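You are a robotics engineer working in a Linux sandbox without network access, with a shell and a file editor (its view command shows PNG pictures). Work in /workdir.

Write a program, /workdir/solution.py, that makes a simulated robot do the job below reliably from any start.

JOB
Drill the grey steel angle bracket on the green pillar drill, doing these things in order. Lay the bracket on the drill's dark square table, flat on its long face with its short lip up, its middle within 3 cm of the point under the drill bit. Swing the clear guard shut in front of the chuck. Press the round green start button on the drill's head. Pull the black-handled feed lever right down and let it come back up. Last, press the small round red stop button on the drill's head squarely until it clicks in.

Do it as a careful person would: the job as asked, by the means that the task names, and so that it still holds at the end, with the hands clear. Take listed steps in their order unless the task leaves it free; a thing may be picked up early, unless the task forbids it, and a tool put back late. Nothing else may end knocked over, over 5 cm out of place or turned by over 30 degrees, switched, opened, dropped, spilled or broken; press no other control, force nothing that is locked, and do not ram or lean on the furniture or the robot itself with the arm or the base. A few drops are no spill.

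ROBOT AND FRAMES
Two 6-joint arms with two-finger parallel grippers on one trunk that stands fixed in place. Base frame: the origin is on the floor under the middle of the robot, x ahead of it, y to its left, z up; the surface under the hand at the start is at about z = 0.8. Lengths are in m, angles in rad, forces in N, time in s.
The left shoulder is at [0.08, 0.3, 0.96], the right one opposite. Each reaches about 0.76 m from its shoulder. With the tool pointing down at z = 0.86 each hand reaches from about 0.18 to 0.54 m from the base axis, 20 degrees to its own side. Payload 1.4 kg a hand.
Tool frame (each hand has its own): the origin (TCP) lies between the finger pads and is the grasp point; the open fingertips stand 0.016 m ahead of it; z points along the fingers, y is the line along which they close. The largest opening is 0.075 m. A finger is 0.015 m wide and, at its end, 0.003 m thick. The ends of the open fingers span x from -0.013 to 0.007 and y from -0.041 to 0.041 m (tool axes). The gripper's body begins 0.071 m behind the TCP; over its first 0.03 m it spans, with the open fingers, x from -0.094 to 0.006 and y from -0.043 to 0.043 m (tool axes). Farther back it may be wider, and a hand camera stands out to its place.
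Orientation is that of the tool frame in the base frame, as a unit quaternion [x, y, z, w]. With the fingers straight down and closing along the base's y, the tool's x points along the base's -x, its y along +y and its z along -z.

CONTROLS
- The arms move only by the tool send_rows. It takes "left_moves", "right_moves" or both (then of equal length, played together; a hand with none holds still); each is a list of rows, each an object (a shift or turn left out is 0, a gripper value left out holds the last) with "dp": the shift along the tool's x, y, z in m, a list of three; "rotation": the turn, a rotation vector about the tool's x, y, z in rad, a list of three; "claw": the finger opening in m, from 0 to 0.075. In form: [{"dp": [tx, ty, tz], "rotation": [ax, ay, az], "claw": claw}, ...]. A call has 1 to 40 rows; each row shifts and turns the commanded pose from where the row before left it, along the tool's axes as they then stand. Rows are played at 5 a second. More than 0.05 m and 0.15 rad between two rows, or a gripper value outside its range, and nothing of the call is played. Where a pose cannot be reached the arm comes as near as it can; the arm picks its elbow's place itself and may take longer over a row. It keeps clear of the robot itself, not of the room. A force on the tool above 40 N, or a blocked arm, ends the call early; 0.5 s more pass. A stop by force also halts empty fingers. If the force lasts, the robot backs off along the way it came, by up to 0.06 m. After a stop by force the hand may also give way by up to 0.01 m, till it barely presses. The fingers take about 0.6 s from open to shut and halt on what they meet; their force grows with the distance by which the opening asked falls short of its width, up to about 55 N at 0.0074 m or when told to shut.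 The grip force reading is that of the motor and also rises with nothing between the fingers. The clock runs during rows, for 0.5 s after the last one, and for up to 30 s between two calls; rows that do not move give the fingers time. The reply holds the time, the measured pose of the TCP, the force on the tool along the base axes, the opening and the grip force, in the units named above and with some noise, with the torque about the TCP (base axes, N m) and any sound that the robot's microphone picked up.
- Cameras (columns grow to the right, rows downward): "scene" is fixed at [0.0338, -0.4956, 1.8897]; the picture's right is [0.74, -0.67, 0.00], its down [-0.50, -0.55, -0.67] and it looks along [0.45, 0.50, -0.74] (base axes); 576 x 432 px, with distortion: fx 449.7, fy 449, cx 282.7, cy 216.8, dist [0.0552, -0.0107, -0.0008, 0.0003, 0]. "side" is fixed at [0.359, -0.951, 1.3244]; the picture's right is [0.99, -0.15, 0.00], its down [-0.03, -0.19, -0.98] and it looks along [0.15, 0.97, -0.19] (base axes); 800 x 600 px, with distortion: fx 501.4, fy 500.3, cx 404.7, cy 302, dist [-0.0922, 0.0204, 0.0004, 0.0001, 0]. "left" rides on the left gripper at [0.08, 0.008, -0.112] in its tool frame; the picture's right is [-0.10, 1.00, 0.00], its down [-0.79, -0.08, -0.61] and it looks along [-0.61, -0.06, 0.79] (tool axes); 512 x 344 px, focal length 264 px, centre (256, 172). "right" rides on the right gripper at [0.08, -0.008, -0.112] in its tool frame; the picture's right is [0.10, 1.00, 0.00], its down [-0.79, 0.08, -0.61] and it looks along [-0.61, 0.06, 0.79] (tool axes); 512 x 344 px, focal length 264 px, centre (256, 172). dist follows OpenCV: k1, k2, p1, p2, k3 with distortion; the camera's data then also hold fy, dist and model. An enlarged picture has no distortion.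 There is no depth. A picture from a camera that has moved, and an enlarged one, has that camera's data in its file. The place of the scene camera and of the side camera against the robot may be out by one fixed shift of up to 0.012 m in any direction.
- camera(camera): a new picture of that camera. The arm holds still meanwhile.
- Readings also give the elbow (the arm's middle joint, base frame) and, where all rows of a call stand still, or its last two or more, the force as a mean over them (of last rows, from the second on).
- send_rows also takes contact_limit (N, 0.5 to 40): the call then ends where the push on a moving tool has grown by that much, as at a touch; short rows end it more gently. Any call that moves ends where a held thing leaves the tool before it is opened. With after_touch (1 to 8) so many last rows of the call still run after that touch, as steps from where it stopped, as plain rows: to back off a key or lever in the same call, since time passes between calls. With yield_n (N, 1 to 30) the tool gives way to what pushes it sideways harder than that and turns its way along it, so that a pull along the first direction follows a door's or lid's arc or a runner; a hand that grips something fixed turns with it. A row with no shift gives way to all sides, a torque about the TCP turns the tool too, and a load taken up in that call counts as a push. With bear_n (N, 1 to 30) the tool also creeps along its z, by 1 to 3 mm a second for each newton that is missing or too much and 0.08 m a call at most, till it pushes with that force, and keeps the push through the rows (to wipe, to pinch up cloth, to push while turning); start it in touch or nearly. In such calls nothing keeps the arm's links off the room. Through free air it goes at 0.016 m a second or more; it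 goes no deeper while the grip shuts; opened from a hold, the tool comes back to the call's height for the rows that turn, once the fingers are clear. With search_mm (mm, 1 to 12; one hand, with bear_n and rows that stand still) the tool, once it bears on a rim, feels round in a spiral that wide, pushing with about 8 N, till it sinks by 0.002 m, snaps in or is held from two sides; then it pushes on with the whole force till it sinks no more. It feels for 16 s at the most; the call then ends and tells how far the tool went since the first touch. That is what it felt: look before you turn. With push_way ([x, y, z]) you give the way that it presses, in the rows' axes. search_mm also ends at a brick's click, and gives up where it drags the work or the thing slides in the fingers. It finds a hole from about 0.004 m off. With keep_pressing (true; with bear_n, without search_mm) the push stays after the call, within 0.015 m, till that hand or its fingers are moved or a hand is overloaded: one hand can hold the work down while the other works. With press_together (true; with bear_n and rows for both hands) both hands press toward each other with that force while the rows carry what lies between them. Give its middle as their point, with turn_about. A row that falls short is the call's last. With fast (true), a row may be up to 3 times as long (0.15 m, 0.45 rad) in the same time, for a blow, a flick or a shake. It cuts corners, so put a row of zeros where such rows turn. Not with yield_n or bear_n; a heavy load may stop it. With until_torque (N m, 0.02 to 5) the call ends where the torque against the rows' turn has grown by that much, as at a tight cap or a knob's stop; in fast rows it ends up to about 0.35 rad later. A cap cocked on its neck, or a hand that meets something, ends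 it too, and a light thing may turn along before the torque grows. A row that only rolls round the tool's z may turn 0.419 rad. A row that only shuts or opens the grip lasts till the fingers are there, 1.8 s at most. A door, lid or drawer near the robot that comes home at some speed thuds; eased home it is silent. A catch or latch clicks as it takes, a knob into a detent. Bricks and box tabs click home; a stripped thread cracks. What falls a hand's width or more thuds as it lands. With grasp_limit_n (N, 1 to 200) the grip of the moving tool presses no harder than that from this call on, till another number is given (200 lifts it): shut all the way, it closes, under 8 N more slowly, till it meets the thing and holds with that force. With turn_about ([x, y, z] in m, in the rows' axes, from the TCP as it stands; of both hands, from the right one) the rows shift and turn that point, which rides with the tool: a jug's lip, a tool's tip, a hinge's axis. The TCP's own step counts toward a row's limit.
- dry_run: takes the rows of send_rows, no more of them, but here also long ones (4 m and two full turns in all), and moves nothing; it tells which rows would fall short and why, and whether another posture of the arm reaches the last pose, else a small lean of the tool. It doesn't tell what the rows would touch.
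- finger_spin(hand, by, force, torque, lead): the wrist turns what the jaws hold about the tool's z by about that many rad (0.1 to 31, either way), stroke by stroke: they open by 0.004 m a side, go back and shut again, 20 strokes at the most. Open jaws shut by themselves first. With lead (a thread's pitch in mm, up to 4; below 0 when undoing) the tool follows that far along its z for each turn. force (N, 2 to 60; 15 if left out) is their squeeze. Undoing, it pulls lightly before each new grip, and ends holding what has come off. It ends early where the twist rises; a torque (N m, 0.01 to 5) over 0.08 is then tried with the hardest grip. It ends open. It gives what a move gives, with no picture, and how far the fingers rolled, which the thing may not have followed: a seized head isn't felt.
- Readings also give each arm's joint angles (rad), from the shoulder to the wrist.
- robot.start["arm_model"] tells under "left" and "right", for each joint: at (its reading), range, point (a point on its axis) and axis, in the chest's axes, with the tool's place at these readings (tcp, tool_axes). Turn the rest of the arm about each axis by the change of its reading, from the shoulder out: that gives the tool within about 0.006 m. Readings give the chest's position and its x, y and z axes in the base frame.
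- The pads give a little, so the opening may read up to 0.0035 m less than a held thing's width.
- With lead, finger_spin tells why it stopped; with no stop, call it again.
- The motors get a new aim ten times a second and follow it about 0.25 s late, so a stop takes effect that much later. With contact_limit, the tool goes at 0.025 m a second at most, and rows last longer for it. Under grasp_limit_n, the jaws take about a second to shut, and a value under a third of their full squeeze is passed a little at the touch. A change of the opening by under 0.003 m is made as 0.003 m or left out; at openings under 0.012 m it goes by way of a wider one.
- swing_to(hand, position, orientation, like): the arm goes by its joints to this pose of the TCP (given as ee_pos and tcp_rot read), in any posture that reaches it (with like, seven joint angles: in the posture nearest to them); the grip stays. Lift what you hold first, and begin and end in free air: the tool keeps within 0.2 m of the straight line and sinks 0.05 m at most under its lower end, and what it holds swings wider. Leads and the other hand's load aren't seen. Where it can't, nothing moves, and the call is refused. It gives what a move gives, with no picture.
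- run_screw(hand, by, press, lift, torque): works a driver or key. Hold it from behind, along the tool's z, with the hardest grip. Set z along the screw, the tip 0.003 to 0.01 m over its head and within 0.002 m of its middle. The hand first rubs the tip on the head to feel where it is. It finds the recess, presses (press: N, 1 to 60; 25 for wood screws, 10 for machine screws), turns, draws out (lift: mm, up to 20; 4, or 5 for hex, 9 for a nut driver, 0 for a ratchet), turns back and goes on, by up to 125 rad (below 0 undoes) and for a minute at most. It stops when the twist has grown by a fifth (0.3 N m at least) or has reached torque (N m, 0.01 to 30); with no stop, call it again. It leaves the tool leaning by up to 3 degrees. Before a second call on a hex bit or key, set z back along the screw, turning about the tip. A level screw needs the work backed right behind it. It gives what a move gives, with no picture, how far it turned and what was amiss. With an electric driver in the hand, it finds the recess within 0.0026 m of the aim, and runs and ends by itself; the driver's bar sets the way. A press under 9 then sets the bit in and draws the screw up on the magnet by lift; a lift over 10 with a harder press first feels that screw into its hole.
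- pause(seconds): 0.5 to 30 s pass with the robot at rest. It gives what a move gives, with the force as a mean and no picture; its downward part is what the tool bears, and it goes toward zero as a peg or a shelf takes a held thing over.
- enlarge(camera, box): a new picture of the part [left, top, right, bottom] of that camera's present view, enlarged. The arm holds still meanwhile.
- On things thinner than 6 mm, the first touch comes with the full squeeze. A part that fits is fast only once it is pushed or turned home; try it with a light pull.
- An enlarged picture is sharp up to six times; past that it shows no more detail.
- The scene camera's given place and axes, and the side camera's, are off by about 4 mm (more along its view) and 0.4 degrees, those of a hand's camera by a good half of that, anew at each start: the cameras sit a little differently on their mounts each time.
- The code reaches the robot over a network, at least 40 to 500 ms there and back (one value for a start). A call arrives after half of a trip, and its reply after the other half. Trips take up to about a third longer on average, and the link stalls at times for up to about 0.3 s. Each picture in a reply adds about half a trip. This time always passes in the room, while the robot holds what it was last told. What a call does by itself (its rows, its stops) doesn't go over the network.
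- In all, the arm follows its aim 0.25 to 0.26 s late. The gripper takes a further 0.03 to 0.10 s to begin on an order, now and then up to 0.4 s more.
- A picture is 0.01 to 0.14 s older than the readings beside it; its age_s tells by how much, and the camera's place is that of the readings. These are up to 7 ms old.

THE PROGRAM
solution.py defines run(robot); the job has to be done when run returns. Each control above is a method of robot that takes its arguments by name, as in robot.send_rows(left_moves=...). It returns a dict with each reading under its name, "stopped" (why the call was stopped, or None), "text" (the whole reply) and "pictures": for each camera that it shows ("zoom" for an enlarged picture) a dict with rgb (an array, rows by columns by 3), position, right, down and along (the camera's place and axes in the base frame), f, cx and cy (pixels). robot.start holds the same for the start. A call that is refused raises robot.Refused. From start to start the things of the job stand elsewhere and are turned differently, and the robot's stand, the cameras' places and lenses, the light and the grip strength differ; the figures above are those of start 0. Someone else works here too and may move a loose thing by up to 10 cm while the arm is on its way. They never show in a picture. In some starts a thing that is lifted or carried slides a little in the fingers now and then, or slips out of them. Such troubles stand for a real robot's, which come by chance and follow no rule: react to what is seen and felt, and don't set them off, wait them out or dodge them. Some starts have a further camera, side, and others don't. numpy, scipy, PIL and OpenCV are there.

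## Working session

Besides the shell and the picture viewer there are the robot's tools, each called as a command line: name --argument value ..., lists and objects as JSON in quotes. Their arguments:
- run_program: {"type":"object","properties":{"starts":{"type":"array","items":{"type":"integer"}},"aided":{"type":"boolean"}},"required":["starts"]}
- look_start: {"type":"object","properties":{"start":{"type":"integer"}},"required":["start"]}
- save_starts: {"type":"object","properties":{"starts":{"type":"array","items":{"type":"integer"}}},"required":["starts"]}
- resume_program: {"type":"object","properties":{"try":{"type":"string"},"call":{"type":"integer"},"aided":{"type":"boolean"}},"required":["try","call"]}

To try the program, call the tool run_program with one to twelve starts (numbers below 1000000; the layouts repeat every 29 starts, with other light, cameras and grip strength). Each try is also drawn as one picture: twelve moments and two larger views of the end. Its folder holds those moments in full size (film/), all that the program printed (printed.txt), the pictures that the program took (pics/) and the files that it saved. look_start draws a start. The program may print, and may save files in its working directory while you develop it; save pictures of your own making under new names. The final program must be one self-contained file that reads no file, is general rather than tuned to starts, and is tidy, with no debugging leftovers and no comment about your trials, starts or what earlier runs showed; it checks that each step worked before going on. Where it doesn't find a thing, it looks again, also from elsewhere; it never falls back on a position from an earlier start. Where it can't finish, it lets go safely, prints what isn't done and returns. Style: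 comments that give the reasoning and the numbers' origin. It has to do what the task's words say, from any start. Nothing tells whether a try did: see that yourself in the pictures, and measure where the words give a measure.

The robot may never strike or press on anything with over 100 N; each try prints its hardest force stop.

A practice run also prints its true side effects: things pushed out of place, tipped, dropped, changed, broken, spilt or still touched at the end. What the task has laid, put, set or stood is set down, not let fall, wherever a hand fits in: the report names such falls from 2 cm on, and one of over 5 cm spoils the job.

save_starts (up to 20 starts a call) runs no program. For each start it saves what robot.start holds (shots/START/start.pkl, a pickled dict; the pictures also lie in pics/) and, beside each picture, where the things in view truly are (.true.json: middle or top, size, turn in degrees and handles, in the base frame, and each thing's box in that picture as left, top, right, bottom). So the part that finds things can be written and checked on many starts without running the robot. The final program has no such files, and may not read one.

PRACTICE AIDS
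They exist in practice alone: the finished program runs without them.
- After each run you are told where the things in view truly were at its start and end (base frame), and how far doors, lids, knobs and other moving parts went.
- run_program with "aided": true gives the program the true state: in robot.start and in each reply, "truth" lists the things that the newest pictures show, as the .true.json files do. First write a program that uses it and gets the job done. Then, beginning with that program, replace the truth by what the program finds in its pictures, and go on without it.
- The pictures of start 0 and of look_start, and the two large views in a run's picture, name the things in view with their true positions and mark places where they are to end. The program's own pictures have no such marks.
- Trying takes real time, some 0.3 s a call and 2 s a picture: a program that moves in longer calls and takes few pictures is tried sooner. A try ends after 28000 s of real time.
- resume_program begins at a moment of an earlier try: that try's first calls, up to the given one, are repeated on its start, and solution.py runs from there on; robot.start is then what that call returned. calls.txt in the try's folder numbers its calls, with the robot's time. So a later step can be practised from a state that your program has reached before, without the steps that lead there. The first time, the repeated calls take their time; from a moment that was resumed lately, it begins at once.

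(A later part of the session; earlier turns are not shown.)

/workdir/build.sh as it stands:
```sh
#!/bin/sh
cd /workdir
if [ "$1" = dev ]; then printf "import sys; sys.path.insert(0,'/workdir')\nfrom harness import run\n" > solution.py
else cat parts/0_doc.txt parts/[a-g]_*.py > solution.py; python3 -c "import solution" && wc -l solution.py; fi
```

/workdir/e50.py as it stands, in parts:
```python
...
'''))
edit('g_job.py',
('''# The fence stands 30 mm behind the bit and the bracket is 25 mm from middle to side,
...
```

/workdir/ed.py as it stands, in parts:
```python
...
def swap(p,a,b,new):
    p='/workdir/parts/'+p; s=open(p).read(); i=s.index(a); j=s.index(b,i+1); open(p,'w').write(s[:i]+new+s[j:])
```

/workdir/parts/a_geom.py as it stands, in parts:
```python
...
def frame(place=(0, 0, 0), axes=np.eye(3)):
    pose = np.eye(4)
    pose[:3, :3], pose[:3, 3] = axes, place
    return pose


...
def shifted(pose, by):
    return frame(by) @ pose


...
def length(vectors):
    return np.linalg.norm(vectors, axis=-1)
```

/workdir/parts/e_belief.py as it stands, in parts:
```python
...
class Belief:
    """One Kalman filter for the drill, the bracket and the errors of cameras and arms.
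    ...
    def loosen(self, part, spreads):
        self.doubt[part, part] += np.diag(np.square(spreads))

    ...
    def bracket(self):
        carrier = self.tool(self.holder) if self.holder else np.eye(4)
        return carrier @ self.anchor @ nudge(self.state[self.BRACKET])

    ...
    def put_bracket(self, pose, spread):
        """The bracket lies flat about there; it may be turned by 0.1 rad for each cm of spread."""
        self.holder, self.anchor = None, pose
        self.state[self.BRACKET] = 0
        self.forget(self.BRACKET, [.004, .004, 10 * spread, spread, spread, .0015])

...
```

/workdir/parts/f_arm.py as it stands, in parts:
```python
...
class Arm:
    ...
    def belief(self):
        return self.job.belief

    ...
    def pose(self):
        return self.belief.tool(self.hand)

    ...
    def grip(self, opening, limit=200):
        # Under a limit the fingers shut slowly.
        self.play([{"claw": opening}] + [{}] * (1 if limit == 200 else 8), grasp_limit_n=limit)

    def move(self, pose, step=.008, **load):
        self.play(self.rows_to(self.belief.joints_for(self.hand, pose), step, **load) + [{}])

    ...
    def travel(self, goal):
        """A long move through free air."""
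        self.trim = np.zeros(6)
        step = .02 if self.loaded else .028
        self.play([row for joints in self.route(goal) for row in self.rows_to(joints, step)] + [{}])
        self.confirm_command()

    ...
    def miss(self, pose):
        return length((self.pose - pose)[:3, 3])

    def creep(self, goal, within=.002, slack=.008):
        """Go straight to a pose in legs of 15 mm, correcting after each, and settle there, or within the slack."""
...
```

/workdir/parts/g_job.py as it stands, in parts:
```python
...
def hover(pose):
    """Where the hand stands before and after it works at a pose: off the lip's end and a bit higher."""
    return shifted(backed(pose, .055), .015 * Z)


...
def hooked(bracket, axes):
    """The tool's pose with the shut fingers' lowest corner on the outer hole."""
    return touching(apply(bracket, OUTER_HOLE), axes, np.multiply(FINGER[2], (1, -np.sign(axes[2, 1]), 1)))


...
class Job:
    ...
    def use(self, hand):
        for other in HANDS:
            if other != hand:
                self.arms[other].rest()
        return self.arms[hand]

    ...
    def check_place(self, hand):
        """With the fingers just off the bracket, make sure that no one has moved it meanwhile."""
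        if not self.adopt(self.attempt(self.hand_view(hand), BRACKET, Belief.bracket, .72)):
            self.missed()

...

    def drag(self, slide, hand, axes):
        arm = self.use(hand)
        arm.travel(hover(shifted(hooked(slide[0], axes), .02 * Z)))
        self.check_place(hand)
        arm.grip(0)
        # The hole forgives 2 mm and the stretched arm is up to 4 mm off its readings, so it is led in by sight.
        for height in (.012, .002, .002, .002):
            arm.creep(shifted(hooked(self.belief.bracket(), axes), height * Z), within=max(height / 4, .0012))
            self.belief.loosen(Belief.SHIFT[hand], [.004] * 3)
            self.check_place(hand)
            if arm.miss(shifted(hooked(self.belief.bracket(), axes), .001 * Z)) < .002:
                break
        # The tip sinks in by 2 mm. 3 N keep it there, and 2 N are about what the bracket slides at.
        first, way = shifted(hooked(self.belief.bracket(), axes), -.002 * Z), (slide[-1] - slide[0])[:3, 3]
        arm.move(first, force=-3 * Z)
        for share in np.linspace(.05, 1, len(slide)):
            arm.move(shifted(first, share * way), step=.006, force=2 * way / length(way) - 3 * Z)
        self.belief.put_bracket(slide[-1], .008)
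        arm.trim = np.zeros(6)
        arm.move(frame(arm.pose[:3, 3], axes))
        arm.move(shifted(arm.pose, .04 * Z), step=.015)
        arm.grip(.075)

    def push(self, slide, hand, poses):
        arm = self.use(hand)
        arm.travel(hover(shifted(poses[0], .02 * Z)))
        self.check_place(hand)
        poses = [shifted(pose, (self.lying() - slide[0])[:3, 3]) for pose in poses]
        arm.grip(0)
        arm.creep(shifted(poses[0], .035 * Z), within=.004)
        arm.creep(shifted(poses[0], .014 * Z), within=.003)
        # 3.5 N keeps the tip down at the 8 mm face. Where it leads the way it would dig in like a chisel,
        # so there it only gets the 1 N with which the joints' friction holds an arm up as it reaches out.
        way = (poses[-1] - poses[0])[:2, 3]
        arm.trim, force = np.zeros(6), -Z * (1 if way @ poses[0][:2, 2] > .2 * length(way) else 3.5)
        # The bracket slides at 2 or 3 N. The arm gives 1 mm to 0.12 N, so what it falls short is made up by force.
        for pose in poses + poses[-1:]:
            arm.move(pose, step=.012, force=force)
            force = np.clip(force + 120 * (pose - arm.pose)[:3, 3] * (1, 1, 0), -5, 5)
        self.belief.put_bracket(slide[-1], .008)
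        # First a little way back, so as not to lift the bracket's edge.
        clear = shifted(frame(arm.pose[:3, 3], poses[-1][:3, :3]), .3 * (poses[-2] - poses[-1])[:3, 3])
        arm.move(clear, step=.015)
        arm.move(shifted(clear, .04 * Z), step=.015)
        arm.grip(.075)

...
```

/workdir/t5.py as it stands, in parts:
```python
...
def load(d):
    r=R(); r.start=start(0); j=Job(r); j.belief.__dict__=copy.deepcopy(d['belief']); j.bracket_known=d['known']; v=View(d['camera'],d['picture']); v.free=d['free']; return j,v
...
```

```bash
cd /workdir && cat harness.py && cat ed.py && grep -n "OUTER_HOLE\|^FINGER" -A2 parts/b_shapes.py && ls runs | tail -8
```

```text
"development only: logs every call, and every fit against the truth"
import sys; sys.path.insert(0,'/workdir')
import lib, pickle, numpy as np, time, traceback
from lib import *
class Proxy:
    def __init__(s,robot,replay=None):
        s.r=robot; s.start=replay[0][2] if replay else robot.start; s.Refused=getattr(robot,'Refused',KeyError); s.log=[('start',{},s.start)]; s.T={}; s.take(s.start); s.replay=replay; s.t=0; s.cmd={h:read_pose(s.start,h) for h in HANDS}
    def take(s,o):
        for t in o.get('truth',[]) or []: s.T[t['name']]=t
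        s.t=o.get('time',getattr(s,'t',0))
    def __getattr__(s,n):
        def f(**k):
            if s.replay and len(s.log)<len(s.replay):
                assert s.replay[len(s.log)][0]==n,(len(s.log),n); o=s.replay[len(s.log)][2]
            else: o=getattr(s.r,n)(**k)
            rep=s.replay and len(s.log)<len(s.replay)
            if rep: k=s.replay[len(s.log)][1]
            for h in HANDS:
                for r in k.get(h+'_moves',[]): s.cmd[h]=s.cmd[h]@frame(r.get('dp',(0,0,0)),turn(r.get('rotation',(0,0,0))))
                if o.get('stopped') and (h+'_moves' in k): s.cmd[h]=read_pose(o,h)
                if rep and h+'_moves' in k: S['job'].arms[h].command=s.cmd[h]
            s.log.append((n,k,o)); s.take(o)
            ex=[l for l in o['text'].split('\n') if l.startswith(('heard','stopped')) or 'out of reach' in l or 'itself' in l]
            if ex: out('   !',len(s.log)-1,[e[:110] for e in ex])
            return o
        return f
LOG=[]; DATA=[]
def out(*a): LOG.append(' '.join(str(x) for x in a))
def P(T): return '(%.3f %.3f %.3f y%.0f)'%(*T[:3,3],yaw_of(T))
S={}
def shot_now(*a): S['shot'](*a)
def instrument(px,pics):
    def wrap(cls,name,after=None,before=None):
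        f=getattr(cls,name)
        def g(self,*a,**k):
            if cls is Job: S['job']=self
            if before: before(self,*a,**k)
            r=f(self,*a,**k)
            if after: after(self,r,*a,**k)
            return r
        setattr(cls,name,g)
    def tb():
        B=px.T.get('engine bracket'); D=px.T.get('drill table')
        return '' if not B or not D else 'true (%.3f %.3f %.3f y%.0f t%s)'%(*(np.array(B['centre'])-D['top']-[0,0,.015]),B['yaw']-90,B['tilt'])
    def now(n): return px.T.get(n,{}).get('now')
    def head(n,fmt=lambda *a,**k:''): return lambda s,*a,**k: out('#%d t%.0f %s'%(len(px.log)-1,px.t,n),fmt(*a,**k))
    ft=Belief.fit
    def fit(b,view,shape,where,loose=False):
        T0=b.tool(view.camera) if view.camera in HANDS else None
        q=ft(b,view,shape,where,loose); S['q']=q; S['d']=twist_of(inverse(T0)@b.tool(view.camera)) if T0 is not None else np.zeros(6)
        if shape is BRACKET: S.setdefault('bq',[]).append(round(float(q),2))
        return q
    Belief.fit=fit
    def shot(j,v,tag):
        if v is None: return
        im=draw(j.belief,v,[(DRILL,np.eye(4))]+([(BRACKET,j.belief.bracket())] if j.bracket_known else [])); im=cv2.resize(im,(512,344))
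        if v.camera in HANDS: im=np.ascontiguousarray(im[::-1,::-1])
        cv2.putText(im,'%d %s %s'%(len(px.log)-1,v.camera,tag),(5,18),0,.6,(255,255,0),2); pics[len(px.log)-1]=im
    S['shot']=shot
    def ag(j,r,v): out('   gauge #%d'%(len(px.log)-1),v.camera,'q%.2f'%S['q'],np.degrees(S['d'][:3]).round(1),(S['d'][3:]*1000).round()); shot(j,v,'q%.2f'%S['q'])
    wrap(Job,'gauge',ag)
    def asb(j,r,v): out('   spot',r,sorted(S.pop('bq',[]))[::-1][:3],P(j.belief.bracket()),tb()); shot(j,v,str(r))
    def dump(j,v):
        if v is not None:
            B=px.T.get('engine bracket'); D=px.T.get('drill table')
            DATA.append(dict(call=len(px.log)-1,belief=copy.deepcopy(j.belief).__dict__,known=j.bracket_known,camera=v.camera,picture=list(px.log[-1][2]['pictures'].values())[0],free=v.free.copy(),
                true=B and D and (np.array(B['centre'])-D['top']-[0,0,.015],B['yaw']-90,B['tilt'])))
    wrap(Job,'spot_bracket',asb,before=dump)
    wrap(Job,'check_grip',lambda j,r,a: out('   grip',S.pop('bq',''),P(j.belief.bracket()),np.degrees(twist_of(j.belief.bracket())[:3]).round(1),'moved',np.degrees(j.belief.state[4:7]).round(1),(j.belief.state[7:10]*1000).round(),tb()))
    wrap(Job,'carry',before=head('carry',lambda w,t:'%s %s'%(w,P(t))))
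    wrap(Job,'push',before=head('push',lambda sl,h,ps:'%s at %s %dcm to %s p%.0f r%.0f'%(h,apply(inverse(sl[0])@ps[0],TIP)[:2].round(3),len(sl)-1,P(sl[-1]),np.degrees(np.arccos(-ps[0][2,2])),np.degrees(np.arctan2(ps[0][2,1],-ps[0][2,0])))))
    wrap(Job,'drag',before=head('drag',lambda sl,h,ax:'%s %dcm to %s'%(h,len(sl)-1,P(sl[-1]))))
    wrap(Job,'see_guard',lambda j,r,h: out('   guard',r,j.guard,'true',now('chuck guard')))
    wrap(Job,'see_lever',lambda j,r,h: out('   lever up',r,now('drill feed lever')))
    wrap(Job,'see_panel',lambda j,r,h: out('   panel',h,r[2]))
    def acp(j,r,h): out('   place',S.pop('bq',''),P(j.belief.bracket()),tb(),'corner',(apply(inverse(j.belief.bracket())@j.belief.tool(h),FINGER[2])*1000).round(1),'elb %.2f'%j.belief.joints[h][2])
    wrap(Job,'check_place',acp); wrap(Job,'find_drill')
    for n in ('find_bracket','set_down','shut_guard','switch','pull_lever','recover','finish'): wrap(Job,n,before=head(n))
    def ac(a,r,goal,**k): a.miss(goal)>.003 and out('   creep',a.hand[0],'#%d'%(len(px.log)-1),((a.pose-goal)[:3,3]*1000).round(1),np.degrees(twist_of(inverse(goal)@a.pose)[:3]).round(1),'trim',np.degrees(a.trim).round(1))
    wrap(Arm,'creep',ac)
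    def am(a,r,pose,step=0,**k):
        if 'force' in k and k['force'][2]<0: (LOG[-1].startswith('    lag') or out('    lag')); LOG[-1]+=' %d,%d,%d'%tuple(((a.pose-pose)[:3,3]*1000).round())
        elif 'force' in k: out('      push',a.hand[0],np.round(k['force'],1),((a.pose-pose)[:3,3]*1000).round(1),np.degrees(twist_of(inverse(pose)@a.pose)[:3]).round(1),'F',px.log[-1][2][a.hand+'_force'])
    wrap(Arm,'move',am)
    def at(a,r,pose,force,sq): (LOG[-1].startswith('    lev') or out('    lev')); LOG[-1]+=' %.0f/%.0f:%.0f'%(LEVER_REST-np.degrees(np.arctan2(a.pose[2,3]-.3,.02-a.pose[0,3])),now('drill feed lever') or 0,length(force))
    wrap(Arm,'tug',at)
def run(robot,replay=None):
    px=Proxy(robot,replay); pics={}; instrument(px,pics); t0=time.process_time()
    lib.print=lambda *a: (out('PRINT',*a),print(*a))
    try: lib.run(px)
    except Exception: tb=[l for l in traceback.format_exc().split('\n') if l.startswith('  File') and 'harness' not in l]; tb=[l.split('/')[-1] for l in tb]+[traceback.format_exc().split('\n')[-2][:200]]; out(*tb); print(tb[-3:])
    out('calls',len(px.log),'t',px.t,'cpu %.0f'%(time.process_time()-t0)); print(LOG[-1])
    if robot is None: return pics
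    pickle.dump(DATA,open('spots.pkl','wb'))
    open('dev.txt','w').write('\n'.join(LOG)+'\n'); pickle.dump(px.log,open('calls.pkl','wb')); pickle.dump({k:cv2.imencode('.jpg',v)[1] for k,v in pics.items()},open('shots.pkl','wb'))

def resume(runname,n):
    return lambda robot: run(robot,pickle.load(open(f'/workdir/runs/{runname}/calls.pkl','rb'))[:n+1])
def edit(p,*pairs):
    p='/workdir/parts/'+p; s=open(p).read()
    for a,b in pairs:
        assert s.count(a)==1,(p,a,s.count(a)); s=s.replace(a,b)
    open(p,'w').write(s)
def swap(p,a,b,new):
    p='/workdir/parts/'+p; s=open(p).read(); i=s.index(a); j=s.index(b,i+1); open(p,'w').write(s[:i]+new+s[j:])
123:OUTER_HOLE = np.array([0, -.030, .008])     # 7 mm wide, like the one at the flange's middle
124-# Where a fingertip may push it: a spot at the foot of a face, and the direction into that face.
125-PUSH_SPOTS = [(np.array([side * .025, y, 0]), -side * X) for side in (1, -1) for y in (-.036, -.02, -.005, .008, .021)]
--
133:FINGER = [(.0092, .0204, -.051), (.0068, .0076, -.0136), (.0068, .0017, .0172),
134-          (.0026, 0, .0154), (-.0081, 0, .0126), (-.040, 0, -.035)]
135-
055_start2920
056_start28
056_start86
057_start115
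057_start2903
057_start51004
057_start51010
057_start86
```

```bash
cd /workdir && cat parts/a_geom.py parts/b_shapes.py
```

```text
import copy
import itertools

import cv2
import numpy as np
from scipy.spatial.transform import Rotation

HANDS = ("right", "left")
X, Y, Z = np.eye(3)


class Trouble(Exception):
    """A step could not be done."""


# ---------------------------------------------------------------- geometry

def turn(vector):
    return cv2.Rodrigues(np.array(vector, float))[0]


def about(axis, degrees):
    return turn(axis * np.radians(degrees))


def frame(place=(0, 0, 0), axes=np.eye(3)):
    pose = np.eye(4)
    pose[:3, :3], pose[:3, 3] = axes, place
    return pose


def nudge(twist):
    """The pose made of a rotation vector and a shift."""
    return frame(twist[3:], turn(twist[:3]))


def twist_of(pose):
    return np.r_[Rotation.from_matrix(pose[:3, :3]).as_rotvec(), pose[:3, 3]]


def inverse(pose):
    return frame(-pose[:3, 3] @ pose[:3, :3], pose[:3, :3].T)


def apply(pose, points):
    return np.asarray(points, float) @ pose[:3, :3].T + pose[:3, 3]


def shifted(pose, by):
    return frame(by) @ pose


def backed(pose, by):
    """A tool pose drawn back along its fingers."""
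    return pose @ frame(-by * Z)


def blend(a, b, share):
    """The pose that share of the straight way from a to b."""
    return a @ nudge(share * twist_of(inverse(a) @ b))


def flat(x, y, z, yaw):
    return frame((x, y, z), about(Z, yaw))


def yaw_of(pose):
    return np.degrees(np.arctan2(pose[1, 0], pose[0, 0]))


def aim(yaw, pitch, roll=0):
    """Tool axes; pitch 0 points the fingers down, pitch 90 ahead."""
    return about(Z, yaw) @ about(Y, 180 - pitch) @ about(Z, roll)


def length(vectors):
    return np.linalg.norm(vectors, axis=-1)


# ---------------------------------------------------------------- shapes

class Shape:
    """Rounded boxes, rods and drawn lines, and the edges that they show to a camera."""

    def __init__(self, boxes=(), rods=(), lines=(), signs=(), solids=()):
        self.boxes = [(np.array(low), np.array(high), r) for low, high, r in boxes]
        self.rods = [(np.array(a), np.array(b), r) for a, b, r in rods]
        self.lines = [pair for line in lines for pair in zip(line, line[1:])]
        self.signs = [pair for sign in signs for pair in zip(sign, sign[1:] + sign[:1])]
        # Solids hide what lies behind them. They are shrunk, so as not to hide their own edges.
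        shrunk = [(low + .3 * r + .001, high - .3 * r - .001) for low, high, r in self.boxes]
        shrunk += [(np.add(low, .0005), np.subtract(high, .0005)) for low, high in solids]
        self.solids = np.reshape(shrunk, (-1, 2, 3))

    def segments(self, eye):
        found = list(self.lines)
        # Signs are on faces that look along -x; at under 7 degrees they are only a streak.
        found += [(a, b) for a, b in self.signs if a[0] - eye[0] > .12 * length(eye - a)]
        for low, high, r in self.boxes:
            for k, si, sj in itertools.product(range(3), (-1, 1), (-1, 1)):
                i, j = (k + 1) % 3, (k + 2) % 3
                a, b = low + r, high - r
                a[i] = b[i] = high[i] - r if si > 0 else low[i] + r
                a[j] = b[j] = high[j] - r if sj > 0 else low[j] + r
                faces_seen = int(si * (eye[i] - a[i]) > r) + int(sj * (eye[j] - a[j]) > r)
                # A rounded edge shows only where it is the outline.
                if faces_seen == 1 or (faces_seen == 2 and r == 0):
                    out = np.zeros(3)
                    out[i], out[j] = a[j] - eye[j], eye[i] - a[i]
                    out *= r * np.sign(out[i] * si + out[j] * sj) / length(out)
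                    found.append((a + out, b + out))
        for a, b, r in self.rods:
            out = np.cross(b - a, eye - a)
            out *= r / length(out)
            found += [(a + out, b + out), (a - out, b - out)]
        return np.array(found)

    def hides(self, points, eye):
        rays = eye - points + 1e-9
        steps = (self.solids[:, :, None] - points) / rays
        enter, leave = steps.min(1).max(2), steps.max(1).min(2)
        return ((enter < leave) & (leave > 0) & (enter < 1)).any(0)

    def on_outline(self, points, directions, eye):
        """Whether the sight passes the shape by, 2 mm to one side of each edge point."""
        aside = np.cross(directions, points - eye)
        aside *= .002 / length(aside)[:, None]
        return ~(self.hides(2 * (points + aside) - eye, eye) & self.hides(2 * (points - aside) - eye, eye))

    def edges(self, eye, spacing):
        """Points on the visible edges, about that angle apart, and the edges' directions."""
        ends = self.segments(eye)
        along = ends[:, 1] - ends[:, 0]
        sight = ends.mean(1) - eye
        counts = np.clip(length(np.cross(along, sight)) / length(sight) ** 2 / spacing, 1, 25).astype(int)
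        which = np.repeat(np.arange(len(ends)), counts)
        share = (np.arange(len(which)) - (np.cumsum(counts) - counts)[which] + .5) / counts[which]
        points = ends[which, 0] + share[:, None] * along[which]
        seen = ~self.hides(points, eye)
        return points[seen], along[which][seen]


def plate(x, y0, y1, z0, z1):
    return [(x, y0, z0), (x, y1, z0), (x, y1, z1), (x, y0, z1)]


def disc(x, y, z, r):
    return [(x, y + r * np.cos(t), z + r * np.sin(t)) for t in np.arange(12) * np.pi / 6]


# The drill's frame has its origin on the table under the bit, x toward the column and z up.
# Its dimensions are those of this type of drill, measured by fitting its edges in pictures.
BENCH_Z = -.12
BENCH_FRONT = -.25
TABLE = ((-.100, -.100, -.0175), (.128, .100, 0), 0)
FENCE = ((.030, -.0585, 0), (.0444, .0585, .0105), 0)
FOOT = ((-.141, -.121, BENCH_Z), (.240, .121, -.077), .0126)
HEAD = ((-.065, -.060, .241), (.209, .060, .400), .0136)
COVER = ((-.079, -.075, .381), (.330, .075, .4405), .020)
BUTTONS = [np.array([-.079, y, .330]) for y in (.028, -.028)]
LAMP = np.array([-.072, 0, .270])
LEVER_HUB = np.array([.020, -.072, .300])
LEVER_REST = 47.2       # degrees above level
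LEVER_STOP = 100        # degrees from rest to its own stop
LEVER_ON_WORK = 80      # the bit hangs 64 mm over the flange and comes down 0.8 mm a degree
GUARD_PIVOT = np.array([.025, .056, 0])


def on_lever(radius, pulled=0):
    """A point of the lever's axis; the lever leans outward by 0.15 of its length."""
    angle = np.radians(LEVER_REST - pulled)
    return LEVER_HUB + radius * np.array([-np.cos(angle), -.15, np.sin(angle)])


def on_guard(out, along, z, opened):
    """A point that swings with the guard. The front pane is 0.07 out and reaches 0.106 along."""
    return GUARD_PIVOT + about(Z, -opened) @ (-out, -along, z)


DRILL = Shape(
    boxes=[TABLE, FENCE, FOOT, HEAD, COVER],
    rods=[((.170, 0, .03), (.170, 0, .24), .028),         # column
          ((0, 0, .19), (0, 0, .24), .020),               # quill
          ((0, 0, .15), (0, 0, .178), .0195),             # chuck
          (on_lever(.11), on_lever(.185), .0135),         # lever's handle
          (on_lever(.03), on_lever(.10), .006)],          # lever's rod
    signs=[plate(-.0817, -.05, .05, .3954, .4261),        # warning label
           plate(-.0656, .0046, .0514, .3002, .3125),     # words under the buttons
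           plate(-.0656, -.0514, -.0046, .3002, .3125)] + [disc(*b, .0103) for b in BUTTONS],
    solids=[((.150, -.020, 0), (.190, .020, .24)), ((-.014, -.014, .125), (.014, .014, .24))])

# The bracket's frame has its origin under its middle; the lip is at its +y end.
# It is 0.09 x 0.05 x 0.03 and bent from 8 mm steel, which makes about 0.35 kg.
BRACKET = Shape(boxes=[((-.025, -.045, 0), (.025, .045, .008), 0),
                       ((-.025, .037, .003), (.025, .045, .03), .0025)])
BRACKET_CORNERS = np.array([(x, y, z) for x in (-.025, .025) for y, z in (
    (-.045, 0), (0, 0), (.045, 0), (.045, .03), (.037, .03), (.037, .008), (-.045, .008))])
BRACKET_WEIGHT = 3.4
BRACKET_BALANCE = np.array([0, .008, .007])
LIP_Y = .041
OUTER_HOLE = np.array([0, -.030, .008])     # 7 mm wide, like the one at the flange's middle
# Where a fingertip may push it: a spot at the foot of a face, and the direction into that face.
PUSH_SPOTS = [(np.array([side * .025, y, 0]), -side * X) for side in (1, -1) for y in (-.036, -.02, -.005, .008, .021)]
PUSH_SPOTS += [(np.array([0, -.045, 0]), Y)]
# A push that passes the balance point at this distance turns the bracket as much as it shifts it.
FRICTION_RADIUS = .038
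FLANGE_SPOTS = [(x, y, .008) for x in (-.016, -.009, .009, .016) for y in (-.035, -.015, .005, .02)]
GROUND_SPOTS = [(x, y, 0) for x in (-.04, .04) for y in (-.03, 0, .03)] + [(0, -.06, 0), (0, .06, 0)]

# A finger's outline as (tool x, distance from its inner face, tool z), measured in the hand's camera.
FINGER = [(.0092, .0204, -.051), (.0068, .0076, -.0136), (.0068, .0017, .0172),
          (.0026, 0, .0154), (-.0081, 0, .0126), (-.040, 0, -.035)]


def fingers(opening):
    return Shape(lines=[[(x, side * (opening / 2 + out), z) for x, out, z in FINGER] for side in (-1, 1)])


def gripper_bodies(opening):
    """Corners of convex bodies that cover the gripper in its own camera's picture."""
    tip = FINGER[1:5] + [(-.026, 0, -.0136)]
    root = [FINGER[1], tip[-1], (.009, .024, -.051), (.009, .026, -.072), (-.06, 0, -.06)]
    bodies = [[(x, side * (opening / 2 + out), z) for x, out, z in part] for side in (-1, 1) for part in (tip, root)]
    return bodies + [list(itertools.product((-.05, .009), (-opening / 2 - .03, opening / 2 + .03), (-.09, -.058)))]
```

```bash
cd /workdir && grep -n "drag\|place\|lag\|PRINT\|spot" runs/057_start115/dev.txt | cut -c1-220 | head -70
```

```text
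4:   spot True [0.95, 0.94, 0.94] (0.112 -0.170 -0.120 y-0) true (0.112 -0.170 -0.120 y0 t0)
7:   spot True [0.98, 0.73] (0.113 -0.171 -0.119 y-0) true (0.112 -0.170 -0.120 y0 t0)
8:#11 t31 drag right 7cm to (0.105 -0.239 -0.120 y-0)
9:   place [0.97] (0.112 -0.171 -0.119 y-0) true (0.112 -0.170 -0.120 y0 t0) corner [-44.4 -52.4  58.9] elb 1.28
10:   place [1.0] (0.112 -0.171 -0.119 y-0) true (0.112 -0.170 -0.120 y0 t0) corner [ -3.8 -28.5  19.7] elb 0.83
11:   place [1.0] (0.112 -0.171 -0.119 y-0) true (0.112 -0.170 -0.120 y0 t0) corner [ -0.2 -32.1   8.6] elb 0.81
12:   place [1.0] (0.112 -0.171 -0.119 y-0) true (0.112 -0.170 -0.120 y0 t0) corner [ -0.2 -32.2   8.4] elb 0.81
13:   place [0.98] (0.112 -0.171 -0.119 y-0) true (0.112 -0.170 -0.120 y0 t0) corner [ -0.4 -32.5   8.3] elb 0.81
14:    lag 1,-1,1 3,-3,1 6,-16,-7 5,-9,-7 3,-3,-7 2,1,-7 0,5,-7 -1,8,-7 -1,11,-8
17:   spot True [0.96, 0.94, 0.92] (0.110 -0.172 -0.120 y0) true (0.112 -0.171 -0.120 y0 t0)
18:PRINT Trying again: the bracket did not slide
22:   spot True [1.0, 0.86] (0.110 -0.172 -0.120 y0) true (0.112 -0.171 -0.120 y0 t0)
24:   spot True [0.99, 0.74] (0.111 -0.172 -0.119 y-0) true (0.112 -0.171 -0.120 y0 t0)
25:#49 t82 drag right 7cm to (0.103 -0.241 -0.120 y0)
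26:   place [0.97] (0.110 -0.172 -0.119 y-0) true (0.112 -0.171 -0.120 y0 t0) corner [-44.3 -53.5  53.6] elb 1.28
27:   place [1.0] (0.110 -0.172 -0.119 y0) true (0.112 -0.171 -0.120 y0 t0) corner [ -4.3 -28.2  20.1] elb 0.84
28:   place [0.98] (0.110 -0.172 -0.119 y0) true (0.112 -0.171 -0.120 y0 t0) corner [ -0.6 -31.5   9.1] elb 0.80
29:    lag 1,1,0 3,-1,0 4,3,0 6,-1,-1 5,-1,-1 6,1,-1 6,0,-1 6,-1,-1 6,0,-1
32:   spot True [0.98, 0.75] (0.107 -0.241 -0.119 y-0) true (0.113 -0.239 -0.120 y0 t0)
34:   spot True [0.99, 0.85] (0.109 -0.240 -0.119 y-1) true (0.113 -0.239 -0.120 y0 t0)
35:#77 t121 drag right 7cm to (0.093 -0.309 -0.120 y-0)
36:   place [0.96] (0.109 -0.240 -0.119 y-1) true (0.113 -0.239 -0.120 y0 t0) corner [-49.2 -44.2  55.7] elb 1.47
37:   place [1.0] (0.109 -0.240 -0.119 y-1) true (0.113 -0.239 -0.120 y0 t0) corner [ -1.  -31.3  20.4] elb 1.10
38:   place [1.0] (0.109 -0.240 -0.119 y-1) true (0.113 -0.239 -0.120 y0 t0) corner [  1.  -31.8  11.1] elb 1.10
39:   place [1.0] (0.109 -0.240 -0.119 y-1) true (0.113 -0.239 -0.120 y0 t0) corner [ -0.4 -32.8   8.2] elb 1.10
40:   place [0.98] (0.109 -0.240 -0.119 y-1) true (0.113 -0.239 -0.120 y0 t0) corner [ -0.4 -32.9   8.2] elb 1.10
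41:    lag 0,-2,1 2,-4,1 3,-15,-7 4,-9,-7 3,-3,-7 1,1,-7 1,5,-7 0,8,-7 -1,10,-7
44:   spot True [0.88, 0.88, 0.88] (0.109 -0.241 -0.120 y-1) true (0.113 -0.240 -0.120 y0 t0)
45:PRINT Trying again: the bracket did not slide
49:   spot True [0.98, 0.84] (0.109 -0.242 -0.119 y-1) true (0.113 -0.240 -0.120 y0 t0)
51:   spot True [0.99, 0.84] (0.109 -0.245 -0.120 y-1) true (0.113 -0.240 -0.120 y0 t0)
52:#117 t176 drag right 7cm to (0.096 -0.311 -0.120 y-1)
53:   place [0.98] (0.109 -0.245 -0.120 y-1) true (0.113 -0.240 -0.120 y0 t0) corner [-46.7 -41.6  55.6] elb 1.45
54:   place [0.98] (0.109 -0.245 -0.120 y-1) true (0.113 -0.240 -0.120 y0 t0) corner [ -2.2 -32.5  20. ] elb 1.12
55:   place [1.0] (0.109 -0.245 -0.120 y-1) true (0.113 -0.240 -0.120 y0 t0) corner [ -0.4 -32.3   9. ] elb 1.09
56:   place [0.98] (0.109 -0.245 -0.120 y-1) true (0.113 -0.240 -0.120 y0 t0) corner [  0.8 -32.    9.7] elb 1.09
57:   place [0.98] (0.109 -0.245 -0.120 y-1) true (0.113 -0.240 -0.120 y0 t0) corner [  0.5 -32.5   9.1] elb 1.09
58:    lag -1,-1,1 2,-4,1 4,-16,-4 3,-10,-7 2,-4,-7 1,1,-7 0,5,-7 -1,8,-7 -1,9,-7
61:   spot True [0.94, 0.94, 0.92] (0.105 -0.243 -0.120 y-0) true (0.113 -0.240 -0.120 y0 t0)
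62:PRINT Trying again: the bracket did not slide
66:   spot True [0.88, 0.82, 0.76] (0.203 -0.226 -0.120 y-0) true (0.113 -0.240 -0.120 y0 t0)
67:PRINT Trying again: the bracket lies where no hand can take or slide it
71:   spot True [0.99, 0.99, 0.99] (0.106 -0.244 -0.119 y-0) true (0.113 -0.240 -0.120 y0 t0)
73:   spot True [0.98, 0.87] (0.107 -0.245 -0.120 y-0) true (0.113 -0.240 -0.120 y0 t0)
74:#160 t237 drag right 7cm to (0.093 -0.313 -0.120 y-0)
75:   place [0.98] (0.107 -0.245 -0.120 y0) true (0.113 -0.240 -0.120 y0 t0) corner [-48.7 -42.3  54.8] elb 1.47
76:   place [0.98] (0.107 -0.245 -0.120 y0) true (0.113 -0.240 -0.120 y0 t0) corner [ -3.7 -31.   17.6] elb 1.11
77:   place [0.94] (0.107 -0.245 -0.120 y0) true (0.113 -0.240 -0.120 y0 t0) corner [ -1.  -32.2   7.8] elb 1.09
78:   place [0.94] (0.107 -0.245 -0.120 y0) true (0.113 -0.240 -0.120 y0 t0) corner [ -1.  -32.4   8.1] elb 1.09
79:   place [0.98] (0.107 -0.245 -0.120 y0) true (0.113 -0.240 -0.120 y0 t0) corner [ -0.7 -32.3   8.4] elb 1.09
80:    lag 0,0,0 1,0,0 3,2,0 4,0,0 4,-1,0 4,-1,-1 4,-1,-1 4,-2,-1 4,-1,-1
83:   spot True [0.95, 0.89] (0.094 -0.311 -0.119 y-4) true (0.104 -0.307 -0.120 y-4 t0)
85:   spot True [0.99, 0.88] (0.094 -0.313 -0.120 y-4) true (0.104 -0.307 -0.120 y-4 t0)
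87:   place [0.97] (0.094 -0.313 -0.120 y-4) true (0.104 -0.307 -0.120 y-4 t0) corner [ -4.5 -24.6  83.2] elb 1.15
88:    lag -1,-1,3 7,-1,3 8,-2,2 6,-1,2 6,-1,2 4,1,2 2,1,1 2,1,1 2,1,1
91:   spot True [0.95, 0.82] (0.031 -0.289 -0.120 y-17) true (0.043 -0.287 -0.120 y-17 t0)
93:   spot True [0.97, 0.78] (0.036 -0.293 -0.120 y-17) true (0.043 -0.287 -0.120 y-17 t0)
95:   place [0.99] (0.036 -0.293 -0.120 y-17) true (0.043 -0.287 -0.120 y-17 t0) corner [-1.6  3.7 82.8] elb 1.26
96:    lag -1,-1,1 10,-5,0 6,-2,0 4,2,0 2,2,0 2,3,-1 3,2,-1 2,2,-1 2,2,-1
99:   spot True [0.91, 0.81] (-0.029 -0.271 -0.119 y-14) true (-0.025 -0.270 -0.120 y-14 t0)
102:   spot True [1.0, 0.81] (-0.025 -0.271 -0.119 y-14) true (-0.025 -0.270 -0.120 y-14 t0)
104:   place [1.0] (-0.025 -0.271 -0.119 y-14) true (-0.025 -0.270 -0.120 y-14 t0) corner [-37.2  40.8  47.6] elb 1.41
110:   spot True [0.95, 0.8] (-0.066 0.001 0.001 y19) true (-0.065 0.002 0.000 y20 t0)
112:   place [0.92] (-0.065 0.001 0.001 y20) true (-0.065 0.002 0.000 y20 t0) corner [-37.   44.9  46.1] elb 2.37
117:   spot True [0.86, 0.86, 0.86] (-0.007 -0.000 0.000 y0) true (-0.007 0.000 0.000 y0 t0)
126:   spot True [0.86, 0.86, 0.86] (-0.007 -0.000 0.000 y-0) true (-0.007 0.000 0.000 y0 t0)
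153:PRINT The bracket is drilled and the drill is stopped.
```

```bash
cd /workdir && cat > e51.py <<'EOF'
from ed import *
swap('g_job.py','    def drag(self','    def push(self','''    def drag(self, slide, hand, axes):
        way = (slide[-1] - slide[0])[:3, 3]
        ahead = way / length(way)

        def over_hole(height):
            # 2 mm before its middle: a tip that lands early is drawn into the hole, one that lands late is not.
            return shifted(hooked(self.belief.bracket(), axes), height * Z - .002 * ahead)

        arm = self.use(hand)
        arm.travel(hover(over_hole(.02)))
        self.check_place(hand)
        arm.grip(0)
        # The hole forgives 2 mm and the stretched arm is up to 4 mm off its readings, so it is led in by sight.
        for height in (.012, .002, .002, .002):
            arm.creep(over_hole(height), within=max(height / 4, .0012))
            self.belief.loosen(Belief.SHIFT[hand], [.004] * 3)
            self.check_place(hand)
            if arm.miss(over_hole(.001)) < .002:
                break
        # The tip sinks in by 2 mm. 3 N keep it there, and 2 N are about what the bracket slides at.
        first = over_hole(-.002)
        arm.move(first, force=-3 * Z)
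        for share in np.linspace(.05, 1, len(slide)):
            arm.move(shifted(first, share * way), step=.006, force=2 * ahead - 3 * Z)
        self.belief.put_bracket(slide[-1], .008)
        arm.trim = np.zeros(6)
        arm.move(frame(arm.pose[:3, 3], axes))
        arm.move(shifted(arm.pose, .04 * Z), step=.015)
        arm.grip(.075)

''')
EOF
python3 e51.py && ./build.sh && ./build.sh dev
```

```text
1652 solution.py
```

run_program --starts '[115,144,173,202]' --aided true

```text
start 115: the program ran to its end; ended at 481 s after 311 calls; force stops 0; side effects: none; picture: runs/058_start115/film.png
truly, at the start (base frame, m): engine bracket middle [0.712, 0.03, 0.815], turned 90.0 degrees; drill table top [0.6, 0.2, 0.92], turned -90.0 degrees; chuck guard middle [0.583, 0.317, 1.076], turned to 90.0 degrees (shut 0.0, open 100.0); pillar drill start button middle [0.526, 0.228, 1.25], slid to -0.0 (shut 0.0, open 0.004); drill feed lever middle [0.541, 0.111, 1.305], turned to -0.0 degrees (shut 0.0, open 100.0); pillar drill stop button middle [0.526, 0.172, 1.25], slid to -0.0 (shut 0.0, open 0.004); wire wheel start button middle [0.531, -0.41, 0.86], slid to -0.0 (shut 0.0, open 0.004); wire wheel stop button middle [0.531, -0.465, 0.86], slid to -0.0 (shut 0.0, open 0.004); drill chuck middle [0.6, 0.2, 1.069], turned to 0.0 degrees (shut 0.0, open 360.0); wire brush wheel middle [0.62, -0.58, 0.96], turned to 0.0 degrees (shut 0.0, open 360.0); drill quill middle [0.6, 0.2, 1.143], slid to -0.0 (shut 0.0, open 0.08); hand tools drawer middle [0.553, 0.0, 0.659], slid to 0.0 (shut 0.0, open 0.359)
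truly, at the end (base frame, m): engine bracket middle [0.591, 0.199, 0.935], turned 90.0 degrees; drill table top [0.6, 0.2, 0.92], turned -90.0 degrees; chuck guard middle [0.564, 0.214, 1.076], turned to 0.0 degrees (shut 0.0, open 100.0); pillar drill start button middle [0.526, 0.228, 1.25], slid to -0.0 (shut 0.0, open 0.004); drill feed lever middle [0.541, 0.111, 1.305], turned to -0.0 degrees (shut 0.0, open 100.0); pillar drill stop button middle [0.526, 0.172, 1.25], slid to -0.0 (shut 0.0, open 0.004); wire wheel start button middle [0.531, -0.41, 0.86], slid to -0.0 (shut 0.0, open 0.004); drill quill middle [0.6, 0.2, 1.143], slid to -0.0 (shut 0.0, open 0.08); drill chuck middle [0.6, 0.2, 1.069], turned to 329248.4 degrees (shut 0.0, open 360.0); wire brush wheel middle [0.62, -0.58, 0.96], turned to 0.0 degrees (shut 0.0, open 360.0)
truly, parts that move: chuck guard turns from 0 (shut) to 100 (open) degrees: 90 at the start, 0 to 90 on the way, 0 at the end; pillar drill start button slides from 0 (shut) to 4 (open) mm: -0 at the start, -0 to 4 on the way, -0 at the end; drill feed lever turns from 0 (shut) to 100 (open) degrees: -0 at the start, -0 to 80 on the way, -0 at the end; pillar drill stop button slides from 0 (shut) to 4 (open) mm: -0 at the start, -0 to 4 on the way, -0 at the end; wire wheel start button slides from 0 (shut) to 4 (open) mm: -0 at the start, -0 to -0 on the way, -0 at the end; wire wheel stop button slides from 0 (shut) to 4 (open) mm: -0 at the start, -0 to -0 on the way, -0 at the end; drill chuck turns from 0 (shut) to 360 (open) degrees: 0 at the start, 0 to 329248 on the way, 329248 at the end; wire brush wheel turns from 0 (shut) to 360 (open) degrees: 0 at the start, 0 to 0 on the way, 0 at the end
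The bracket is drilled and the drill is stopped.
calls 312 t 480.8 cpu 37

start 144: the program ran to its end; ended at 478 s after 298 calls; force stops 0; side effects: none; picture: runs/058_start144/film.png
truly, at the start (base frame, m): engine bracket middle [0.712, 0.03, 0.815], turned 90.0 degrees; drill table top [0.6, 0.2, 0.92], turned -90.0 degrees; chuck guard middle [0.583, 0.317, 1.076], turned to 90.0 degrees (shut 0.0, open 100.0); pillar drill start button middle [0.526, 0.228, 1.25], slid to -0.0 (shut 0.0, open 0.004); drill feed lever middle [0.541, 0.111, 1.305], turned to -0.0 degrees (shut 0.0, open 100.0); pillar drill stop button middle [0.526, 0.172, 1.25], slid to -0.0 (shut 0.0, open 0.004); wire wheel start button middle [0.531, -0.41, 0.86], slid to -0.0 (shut 0.0, open 0.004); wire wheel stop button middle [0.531, -0.465, 0.86], slid to -0.0 (shut 0.0, open 0.004); drill chuck middle [0.6, 0.2, 1.069], turned to 0.0 degrees (shut 0.0, open 360.0); wire brush wheel middle [0.62, -0.58, 0.96], turned to 0.0 degrees (shut 0.0, open 360.0); drill quill middle [0.6, 0.2, 1.143], slid to -0.0 (shut 0.0, open 0.08); hand tools drawer middle [0.553, 0.0, 0.659], slid to 0.0 (shut 0.0, open 0.359)
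truly, at the end (base frame, m): engine bracket middle [0.592, 0.198, 0.935], turned 89.0 degrees; drill table top [0.6, 0.2, 0.92], turned -90.0 degrees; chuck guard middle [0.564, 0.214, 1.076], turned to 0.0 degrees (shut 0.0, open 100.0); pillar drill start button middle [0.526, 0.228, 1.25], slid to -0.0 (shut 0.0, open 0.004); drill feed lever middle [0.541, 0.111, 1.305], turned to -0.0 degrees (shut 0.0, open 100.0); pillar drill stop button middle [0.526, 0.172, 1.25], slid to -0.0 (shut 0.0, open 0.004); wire wheel start button middle [0.531, -0.41, 0.86], slid to -0.0 (shut 0.0, open 0.004); drill chuck middle [0.6, 0.2, 1.069], turned to 337134.2 degrees (shut 0.0, open 360.0); drill quill middle [0.6, 0.2, 1.143], slid to -0.0 (shut 0.0, open 0.08); wire brush wheel middle [0.62, -0.58, 0.96], turned to 0.0 degrees (shut 0.0, open 360.0)
truly, parts that move: chuck guard turns from 0 (shut) to 100 (open) degrees: 90 at the start, 0 to 90 on the way, 0 at the end; pillar drill start button slides from 0 (shut) to 4 (open) mm: -0 at the start, -0 to 4 on the way, -0 at the end; drill feed lever turns from 0 (shut) to 100 (open) degrees: -0 at the start, -0 to 80 on the way, -0 at the end; pillar drill stop button slides from 0 (shut) to 4 (open) mm: -0 at the start, -0 to 4 on the way, -0 at the end; wire wheel start button slides from 0 (shut) to 4 (open) mm: -0 at the start, -0 to -0 on the way, -0 at the end; wire wheel stop button slides from 0 (shut) to 4 (open) mm: -0 at the start, -0 to -0 on the way, -0 at the end; drill chuck turns from 0 (shut) to 360 (open) degrees: 0 at the start, 0 to 337134 on the way, 337134 at the end; wire brush wheel turns from 0 (shut) to 360 (open) degrees: 0 at the start, 0 to 0 on the way, 0 at the end
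The bracket is drilled and the drill is stopped.
calls 299 t 478.3 cpu 34

start 173: the program ran to its end; ended at 572 s after 364 calls; force stops 0; side effects: none; picture: runs/058_start173/film.png
truly, at the start (base frame, m): engine bracket middle [0.712, 0.03, 0.815], turned 90.0 degrees; drill table top [0.6, 0.2, 0.92], turned -90.0 degrees; chuck guard middle [0.583, 0.317, 1.076], turned to 90.0 degrees (shut 0.0, open 100.0); pillar drill start button middle [0.526, 0.228, 1.25], slid to -0.0 (shut 0.0, open 0.004); drill feed lever middle [0.541, 0.111, 1.305], turned to -0.0 degrees (shut 0.0, open 100.0); pillar drill stop button middle [0.526, 0.172, 1.25], slid to -0.0 (shut 0.0, open 0.004); wire wheel start button middle [0.531, -0.41, 0.86], slid to -0.0 (shut 0.0, open 0.004); wire wheel stop button middle [0.531, -0.465, 0.86], slid to -0.0 (shut 0.0, open 0.004); drill chuck middle [0.6, 0.2, 1.069], turned to 0.0 degrees (shut 0.0, open 360.0); wire brush wheel middle [0.62, -0.58, 0.96], turned to 0.0 degrees (shut 0.0, open 360.0); drill quill middle [0.6, 0.2, 1.143], slid to -0.0 (shut 0.0, open 0.08); hand tools drawer middle [0.553, 0.0, 0.659], slid to 0.0 (shut 0.0, open 0.359)
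truly, at the end (base frame, m): engine bracket middle [0.591, 0.2, 0.935], turned 90.0 degrees; drill table top [0.6, 0.2, 0.92], turned -90.0 degrees; chuck guard middle [0.564, 0.214, 1.076], turned to -0.0 degrees (shut 0.0, open 100.0); pillar drill start button middle [0.526, 0.228, 1.25], slid to -0.0 (shut 0.0, open 0.004); drill feed lever middle [0.541, 0.111, 1.305], turned to -0.0 degrees (shut 0.0, open 100.0); pillar drill stop button middle [0.526, 0.172, 1.25], slid to -0.0 (shut 0.0, open 0.004); wire wheel start button middle [0.531, -0.41, 0.86], slid to -0.0 (shut 0.0, open 0.004); drill chuck middle [0.6, 0.2, 1.069], turned to 336185.6 degrees (shut 0.0, open 360.0); drill quill middle [0.6, 0.2, 1.143], slid to -0.0 (shut 0.0, open 0.08); wire brush wheel middle [0.62, -0.58, 0.96], turned to 0.0 degrees (shut 0.0, open 360.0)
truly, parts that move: chuck guard turns from 0 (shut) to 100 (open) degrees: 90 at the start, -0 to 90 on the way, -0 at the end; pillar drill start button slides from 0 (shut) to 4 (open) mm: -0 at the start, -0 to 4 on the way, -0 at the end; drill feed lever turns from 0 (shut) to 100 (open) degrees: -0 at the start, -0 to 80 on the way, -0 at the end; pillar drill stop button slides from 0 (shut) to 4 (open) mm: -0 at the start, -0 to 4 on the way, -0 at the end; wire wheel start button slides from 0 (shut) to 4 (open) mm: -0 at the start, -0 to -0 on the way, -0 at the end; wire wheel stop button slides from 0 (shut) to 4 (open) mm: -0 at the start, -0 to -0 on the way, -0 at the end; drill chuck turns from 0 (shut) to 360 (open) degrees: 0 at the start, 0 to 336186 on the way, 336186 at the end; wire brush wheel turns from 0 (shut) to 360 (open) degrees: 0 at the start, 0 to 0 on the way, 0 at the end
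Trying again: the bracket did not slide
The bracket is drilled and the drill is stopped.
calls 365 t 572.2 cpu 54

start 202: the program ran to its end; ended at 557 s after 289 calls; force stops 0; side effects: none; picture: runs/058_start202/film.png
truly, at the start (base frame, m): engine bracket middle [0.712, 0.03, 0.815], turned 90.0 degrees; drill table top [0.6, 0.2, 0.92], turned -90.0 degrees; chuck guard middle [0.583, 0.317, 1.076], turned to 90.0 degrees (shut 0.0, open 100.0); pillar drill start button middle [0.526, 0.228, 1.25], slid to -0.0 (shut 0.0, open 0.004); drill feed lever middle [0.541, 0.111, 1.305], turned to -0.0 degrees (shut 0.0, open 100.0); pillar drill stop button middle [0.526, 0.172, 1.25], slid to -0.0 (shut 0.0, open 0.004); wire wheel stop button middle [0.531, -0.465, 0.86], slid to -0.0 (shut 0.0, open 0.004); drill chuck middle [0.6, 0.2, 1.069], turned to 0.0 degrees (shut 0.0, open 360.0); wire brush wheel middle [0.62, -0.58, 0.96], turned to 0.0 degrees (shut 0.0, open 360.0); drill quill middle [0.6, 0.2, 1.143], slid to -0.0 (shut 0.0, open 0.08); hand tools drawer middle [0.553, 0.0, 0.659], slid to 0.0 (shut 0.0, open 0.359)
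truly, at the end (base frame, m): engine bracket middle [0.591, 0.197, 0.935], turned 89.0 degrees; drill table top [0.6, 0.2, 0.92], turned -90.0 degrees; chuck guard middle [0.564, 0.214, 1.076], turned to 0.0 degrees (shut 0.0, open 100.0); pillar drill start button middle [0.526, 0.228, 1.25], slid to -0.0 (shut 0.0, open 0.004); drill feed lever middle [0.541, 0.111, 1.305], turned to -0.0 degrees (shut 0.0, open 100.0); pillar drill stop button middle [0.526, 0.172, 1.25], slid to -0.0 (shut 0.0, open 0.004); wire wheel start button middle [0.531, -0.41, 0.86], slid to -0.0 (shut 0.0, open 0.004); wire wheel stop button middle [0.531, -0.465, 0.86], slid to -0.0 (shut 0.0, open 0.004); drill chuck middle [0.6, 0.2, 1.069], turned to 389842.2 degrees (shut 0.0, open 360.0); drill quill middle [0.6, 0.2, 1.143], slid to -0.0 (shut 0.0, open 0.08); wire brush wheel middle [0.62, -0.58, 0.96], turned to 0.0 degrees (shut 0.0, open 360.0)
truly, parts that move: chuck guard turns from 0 (shut) to 100 (open) degrees: 90 at the start, 0 to 90 on the way, 0 at the end; pillar drill start button slides from 0 (shut) to 4 (open) mm: -0 at the start, -0 to 4 on the way, -0 at the end; drill feed lever turns from 0 (shut) to 100 (open) degrees: -0 at the start, -0 to 80 on the way, -0 at the end; pillar drill stop button slides from 0 (shut) to 4 (open) mm: -0 at the start, -0 to 4 on the way, -0 at the end; wire wheel stop button slides from 0 (shut) to 4 (open) mm: -0 at the start, -0 to -0 on the way, -0 at the end; drill chuck turns from 0 (shut) to 360 (open) degrees: 0 at the start, 0 to 389842 on the way, 389842 at the end; wire brush wheel turns from 0 (shut) to 360 (open) degrees: 0 at the start, 0 to 0 on the way, 0 at the end; drill quill slides from 0 (shut) to 80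 (open) mm: -0 at the start, -0 to 64 on the way, -0 at the end
The bracket is drilled and the drill is stopped.
calls 290 t 557.2 cpu 42
```

```bash
cd /workdir && grep -h "    lev " runs/058_*/dev.txt | cut -c1-420; ls runs/053_start51006; cat runs/053_start51006/printed.txt; python3 - <<'EOF'
import pickle,glob
for f in sorted(glob.glob('runs/05[78]_*/calls.pkl')):
    log=pickle.load(open(f,'rb'))
    m=[(t['now']) for n,k,o in log for t in (o.get('truth') or []) if t['name']=='drill feed lever']
    q=[(t['now']) for n,k,o in log for t in (o.get('truth') or []) if t['name']=='drill quill']
    print(f,sorted(m)[-4:],sorted(q)[-3:])
EOF
```

```text
    lev 4/4:2 8/8:2 12/12:3 16/16:3 20/20:3 25/25:4 29/29:4 33/33:4 38/37:4 42/41:4 46/45:5 50/49:5 54/53:6 58/57:6 62/61:6 66/64:7 69/68:7 73/71:8 76/75:8 80/79:9 81/80:9 81/80:10 81/80:12 68/66:1 62/60:1 57/56:1 51/50:1 44/43:1 38/36:1 31/28:0 22/20:0 15/12:0
    lev 4/4:2 8/8:2 11/11:3 15/15:3 19/19:4 23/22:4 27/26:5 31/30:5 35/35:5 40/40:5 45/44:5 49/49:5 54/53:6 58/57:6 62/61:6 66/65:7 69/68:7 73/72:8 77/76:8 81/80:8 82/80:9 82/80:10 82/80:12 68/67:1 64/62:1 58/56:1 52/50:1 46/43:1 38/34:1 30/25:0 23/17:0
    lev 4/4:2 7/7:2 11/11:3 15/14:3 19/18:4 23/22:4 27/27:5 31/31:5 36/36:5 41/40:5 46/45:5 51/50:5 55/54:5 58/57:6 62/60:6 65/64:7 69/68:7 74/72:7 77/75:8 81/79:8 83/80:9 83/80:10 83/80:12 70/68:1 64/62:1 60/58:1 53/51:1 47/44:1 40/37:1 32/30:0 24/21:0 15/12:0
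    lev 4/4:2 8/7:2 11/11:3 15/15:3 19/19:4 23/23:4 27/27:5 33/32:5 38/37:5 43/43:5 48/47:4 52/51:5 55/54:5 59/58:6 63/61:6 66/64:6 69/68:7 74/72:7 77/76:8 81/79:8 82/80:9 83/80:10 83/80:12 69/66:1 64/62:1 59/57:1 54/51:1 47/44:1 39/36:1 30/25:0 23/18:0
calls.txt
film
film.png
pics
printed.txt
solution.py
Trying again: the lever did not come right down
The bracket is drilled and the drill is stopped.
runs/057_start115/calls.pkl [80.0, 80.0, 80.0, 80.0] [0.064, 0.064, 0.064]
runs/057_start2903/calls.pkl [79.4, 80.0, 80.1, 80.1] [0.064, 0.064, 0.064]
runs/057_start51004/calls.pkl [80.0, 80.1, 80.1, 80.1] [0.0641, 0.0641, 0.0641]
runs/057_start51010/calls.pkl [80.0, 80.0, 80.0, 80.0] [0.064, 0.064, 0.064]
runs/057_start86/calls.pkl [80.0, 80.0, 80.0, 80.0] [0.064, 0.064, 0.064]
runs/058_start115/calls.pkl [78.7, 80.0, 80.0, 80.0] [0.064, 0.064, 0.064]
runs/058_start144/calls.pkl [79.7, 80.0, 80.0, 80.0] [0.064, 0.064, 0.064]
runs/058_start173/calls.pkl [79.0, 80.0, 80.0, 80.0] [0.064, 0.064, 0.064]
runs/058_start202/calls.pkl [79.2, 80.0, 80.0, 80.0] [0.064, 0.064, 0.064]
```

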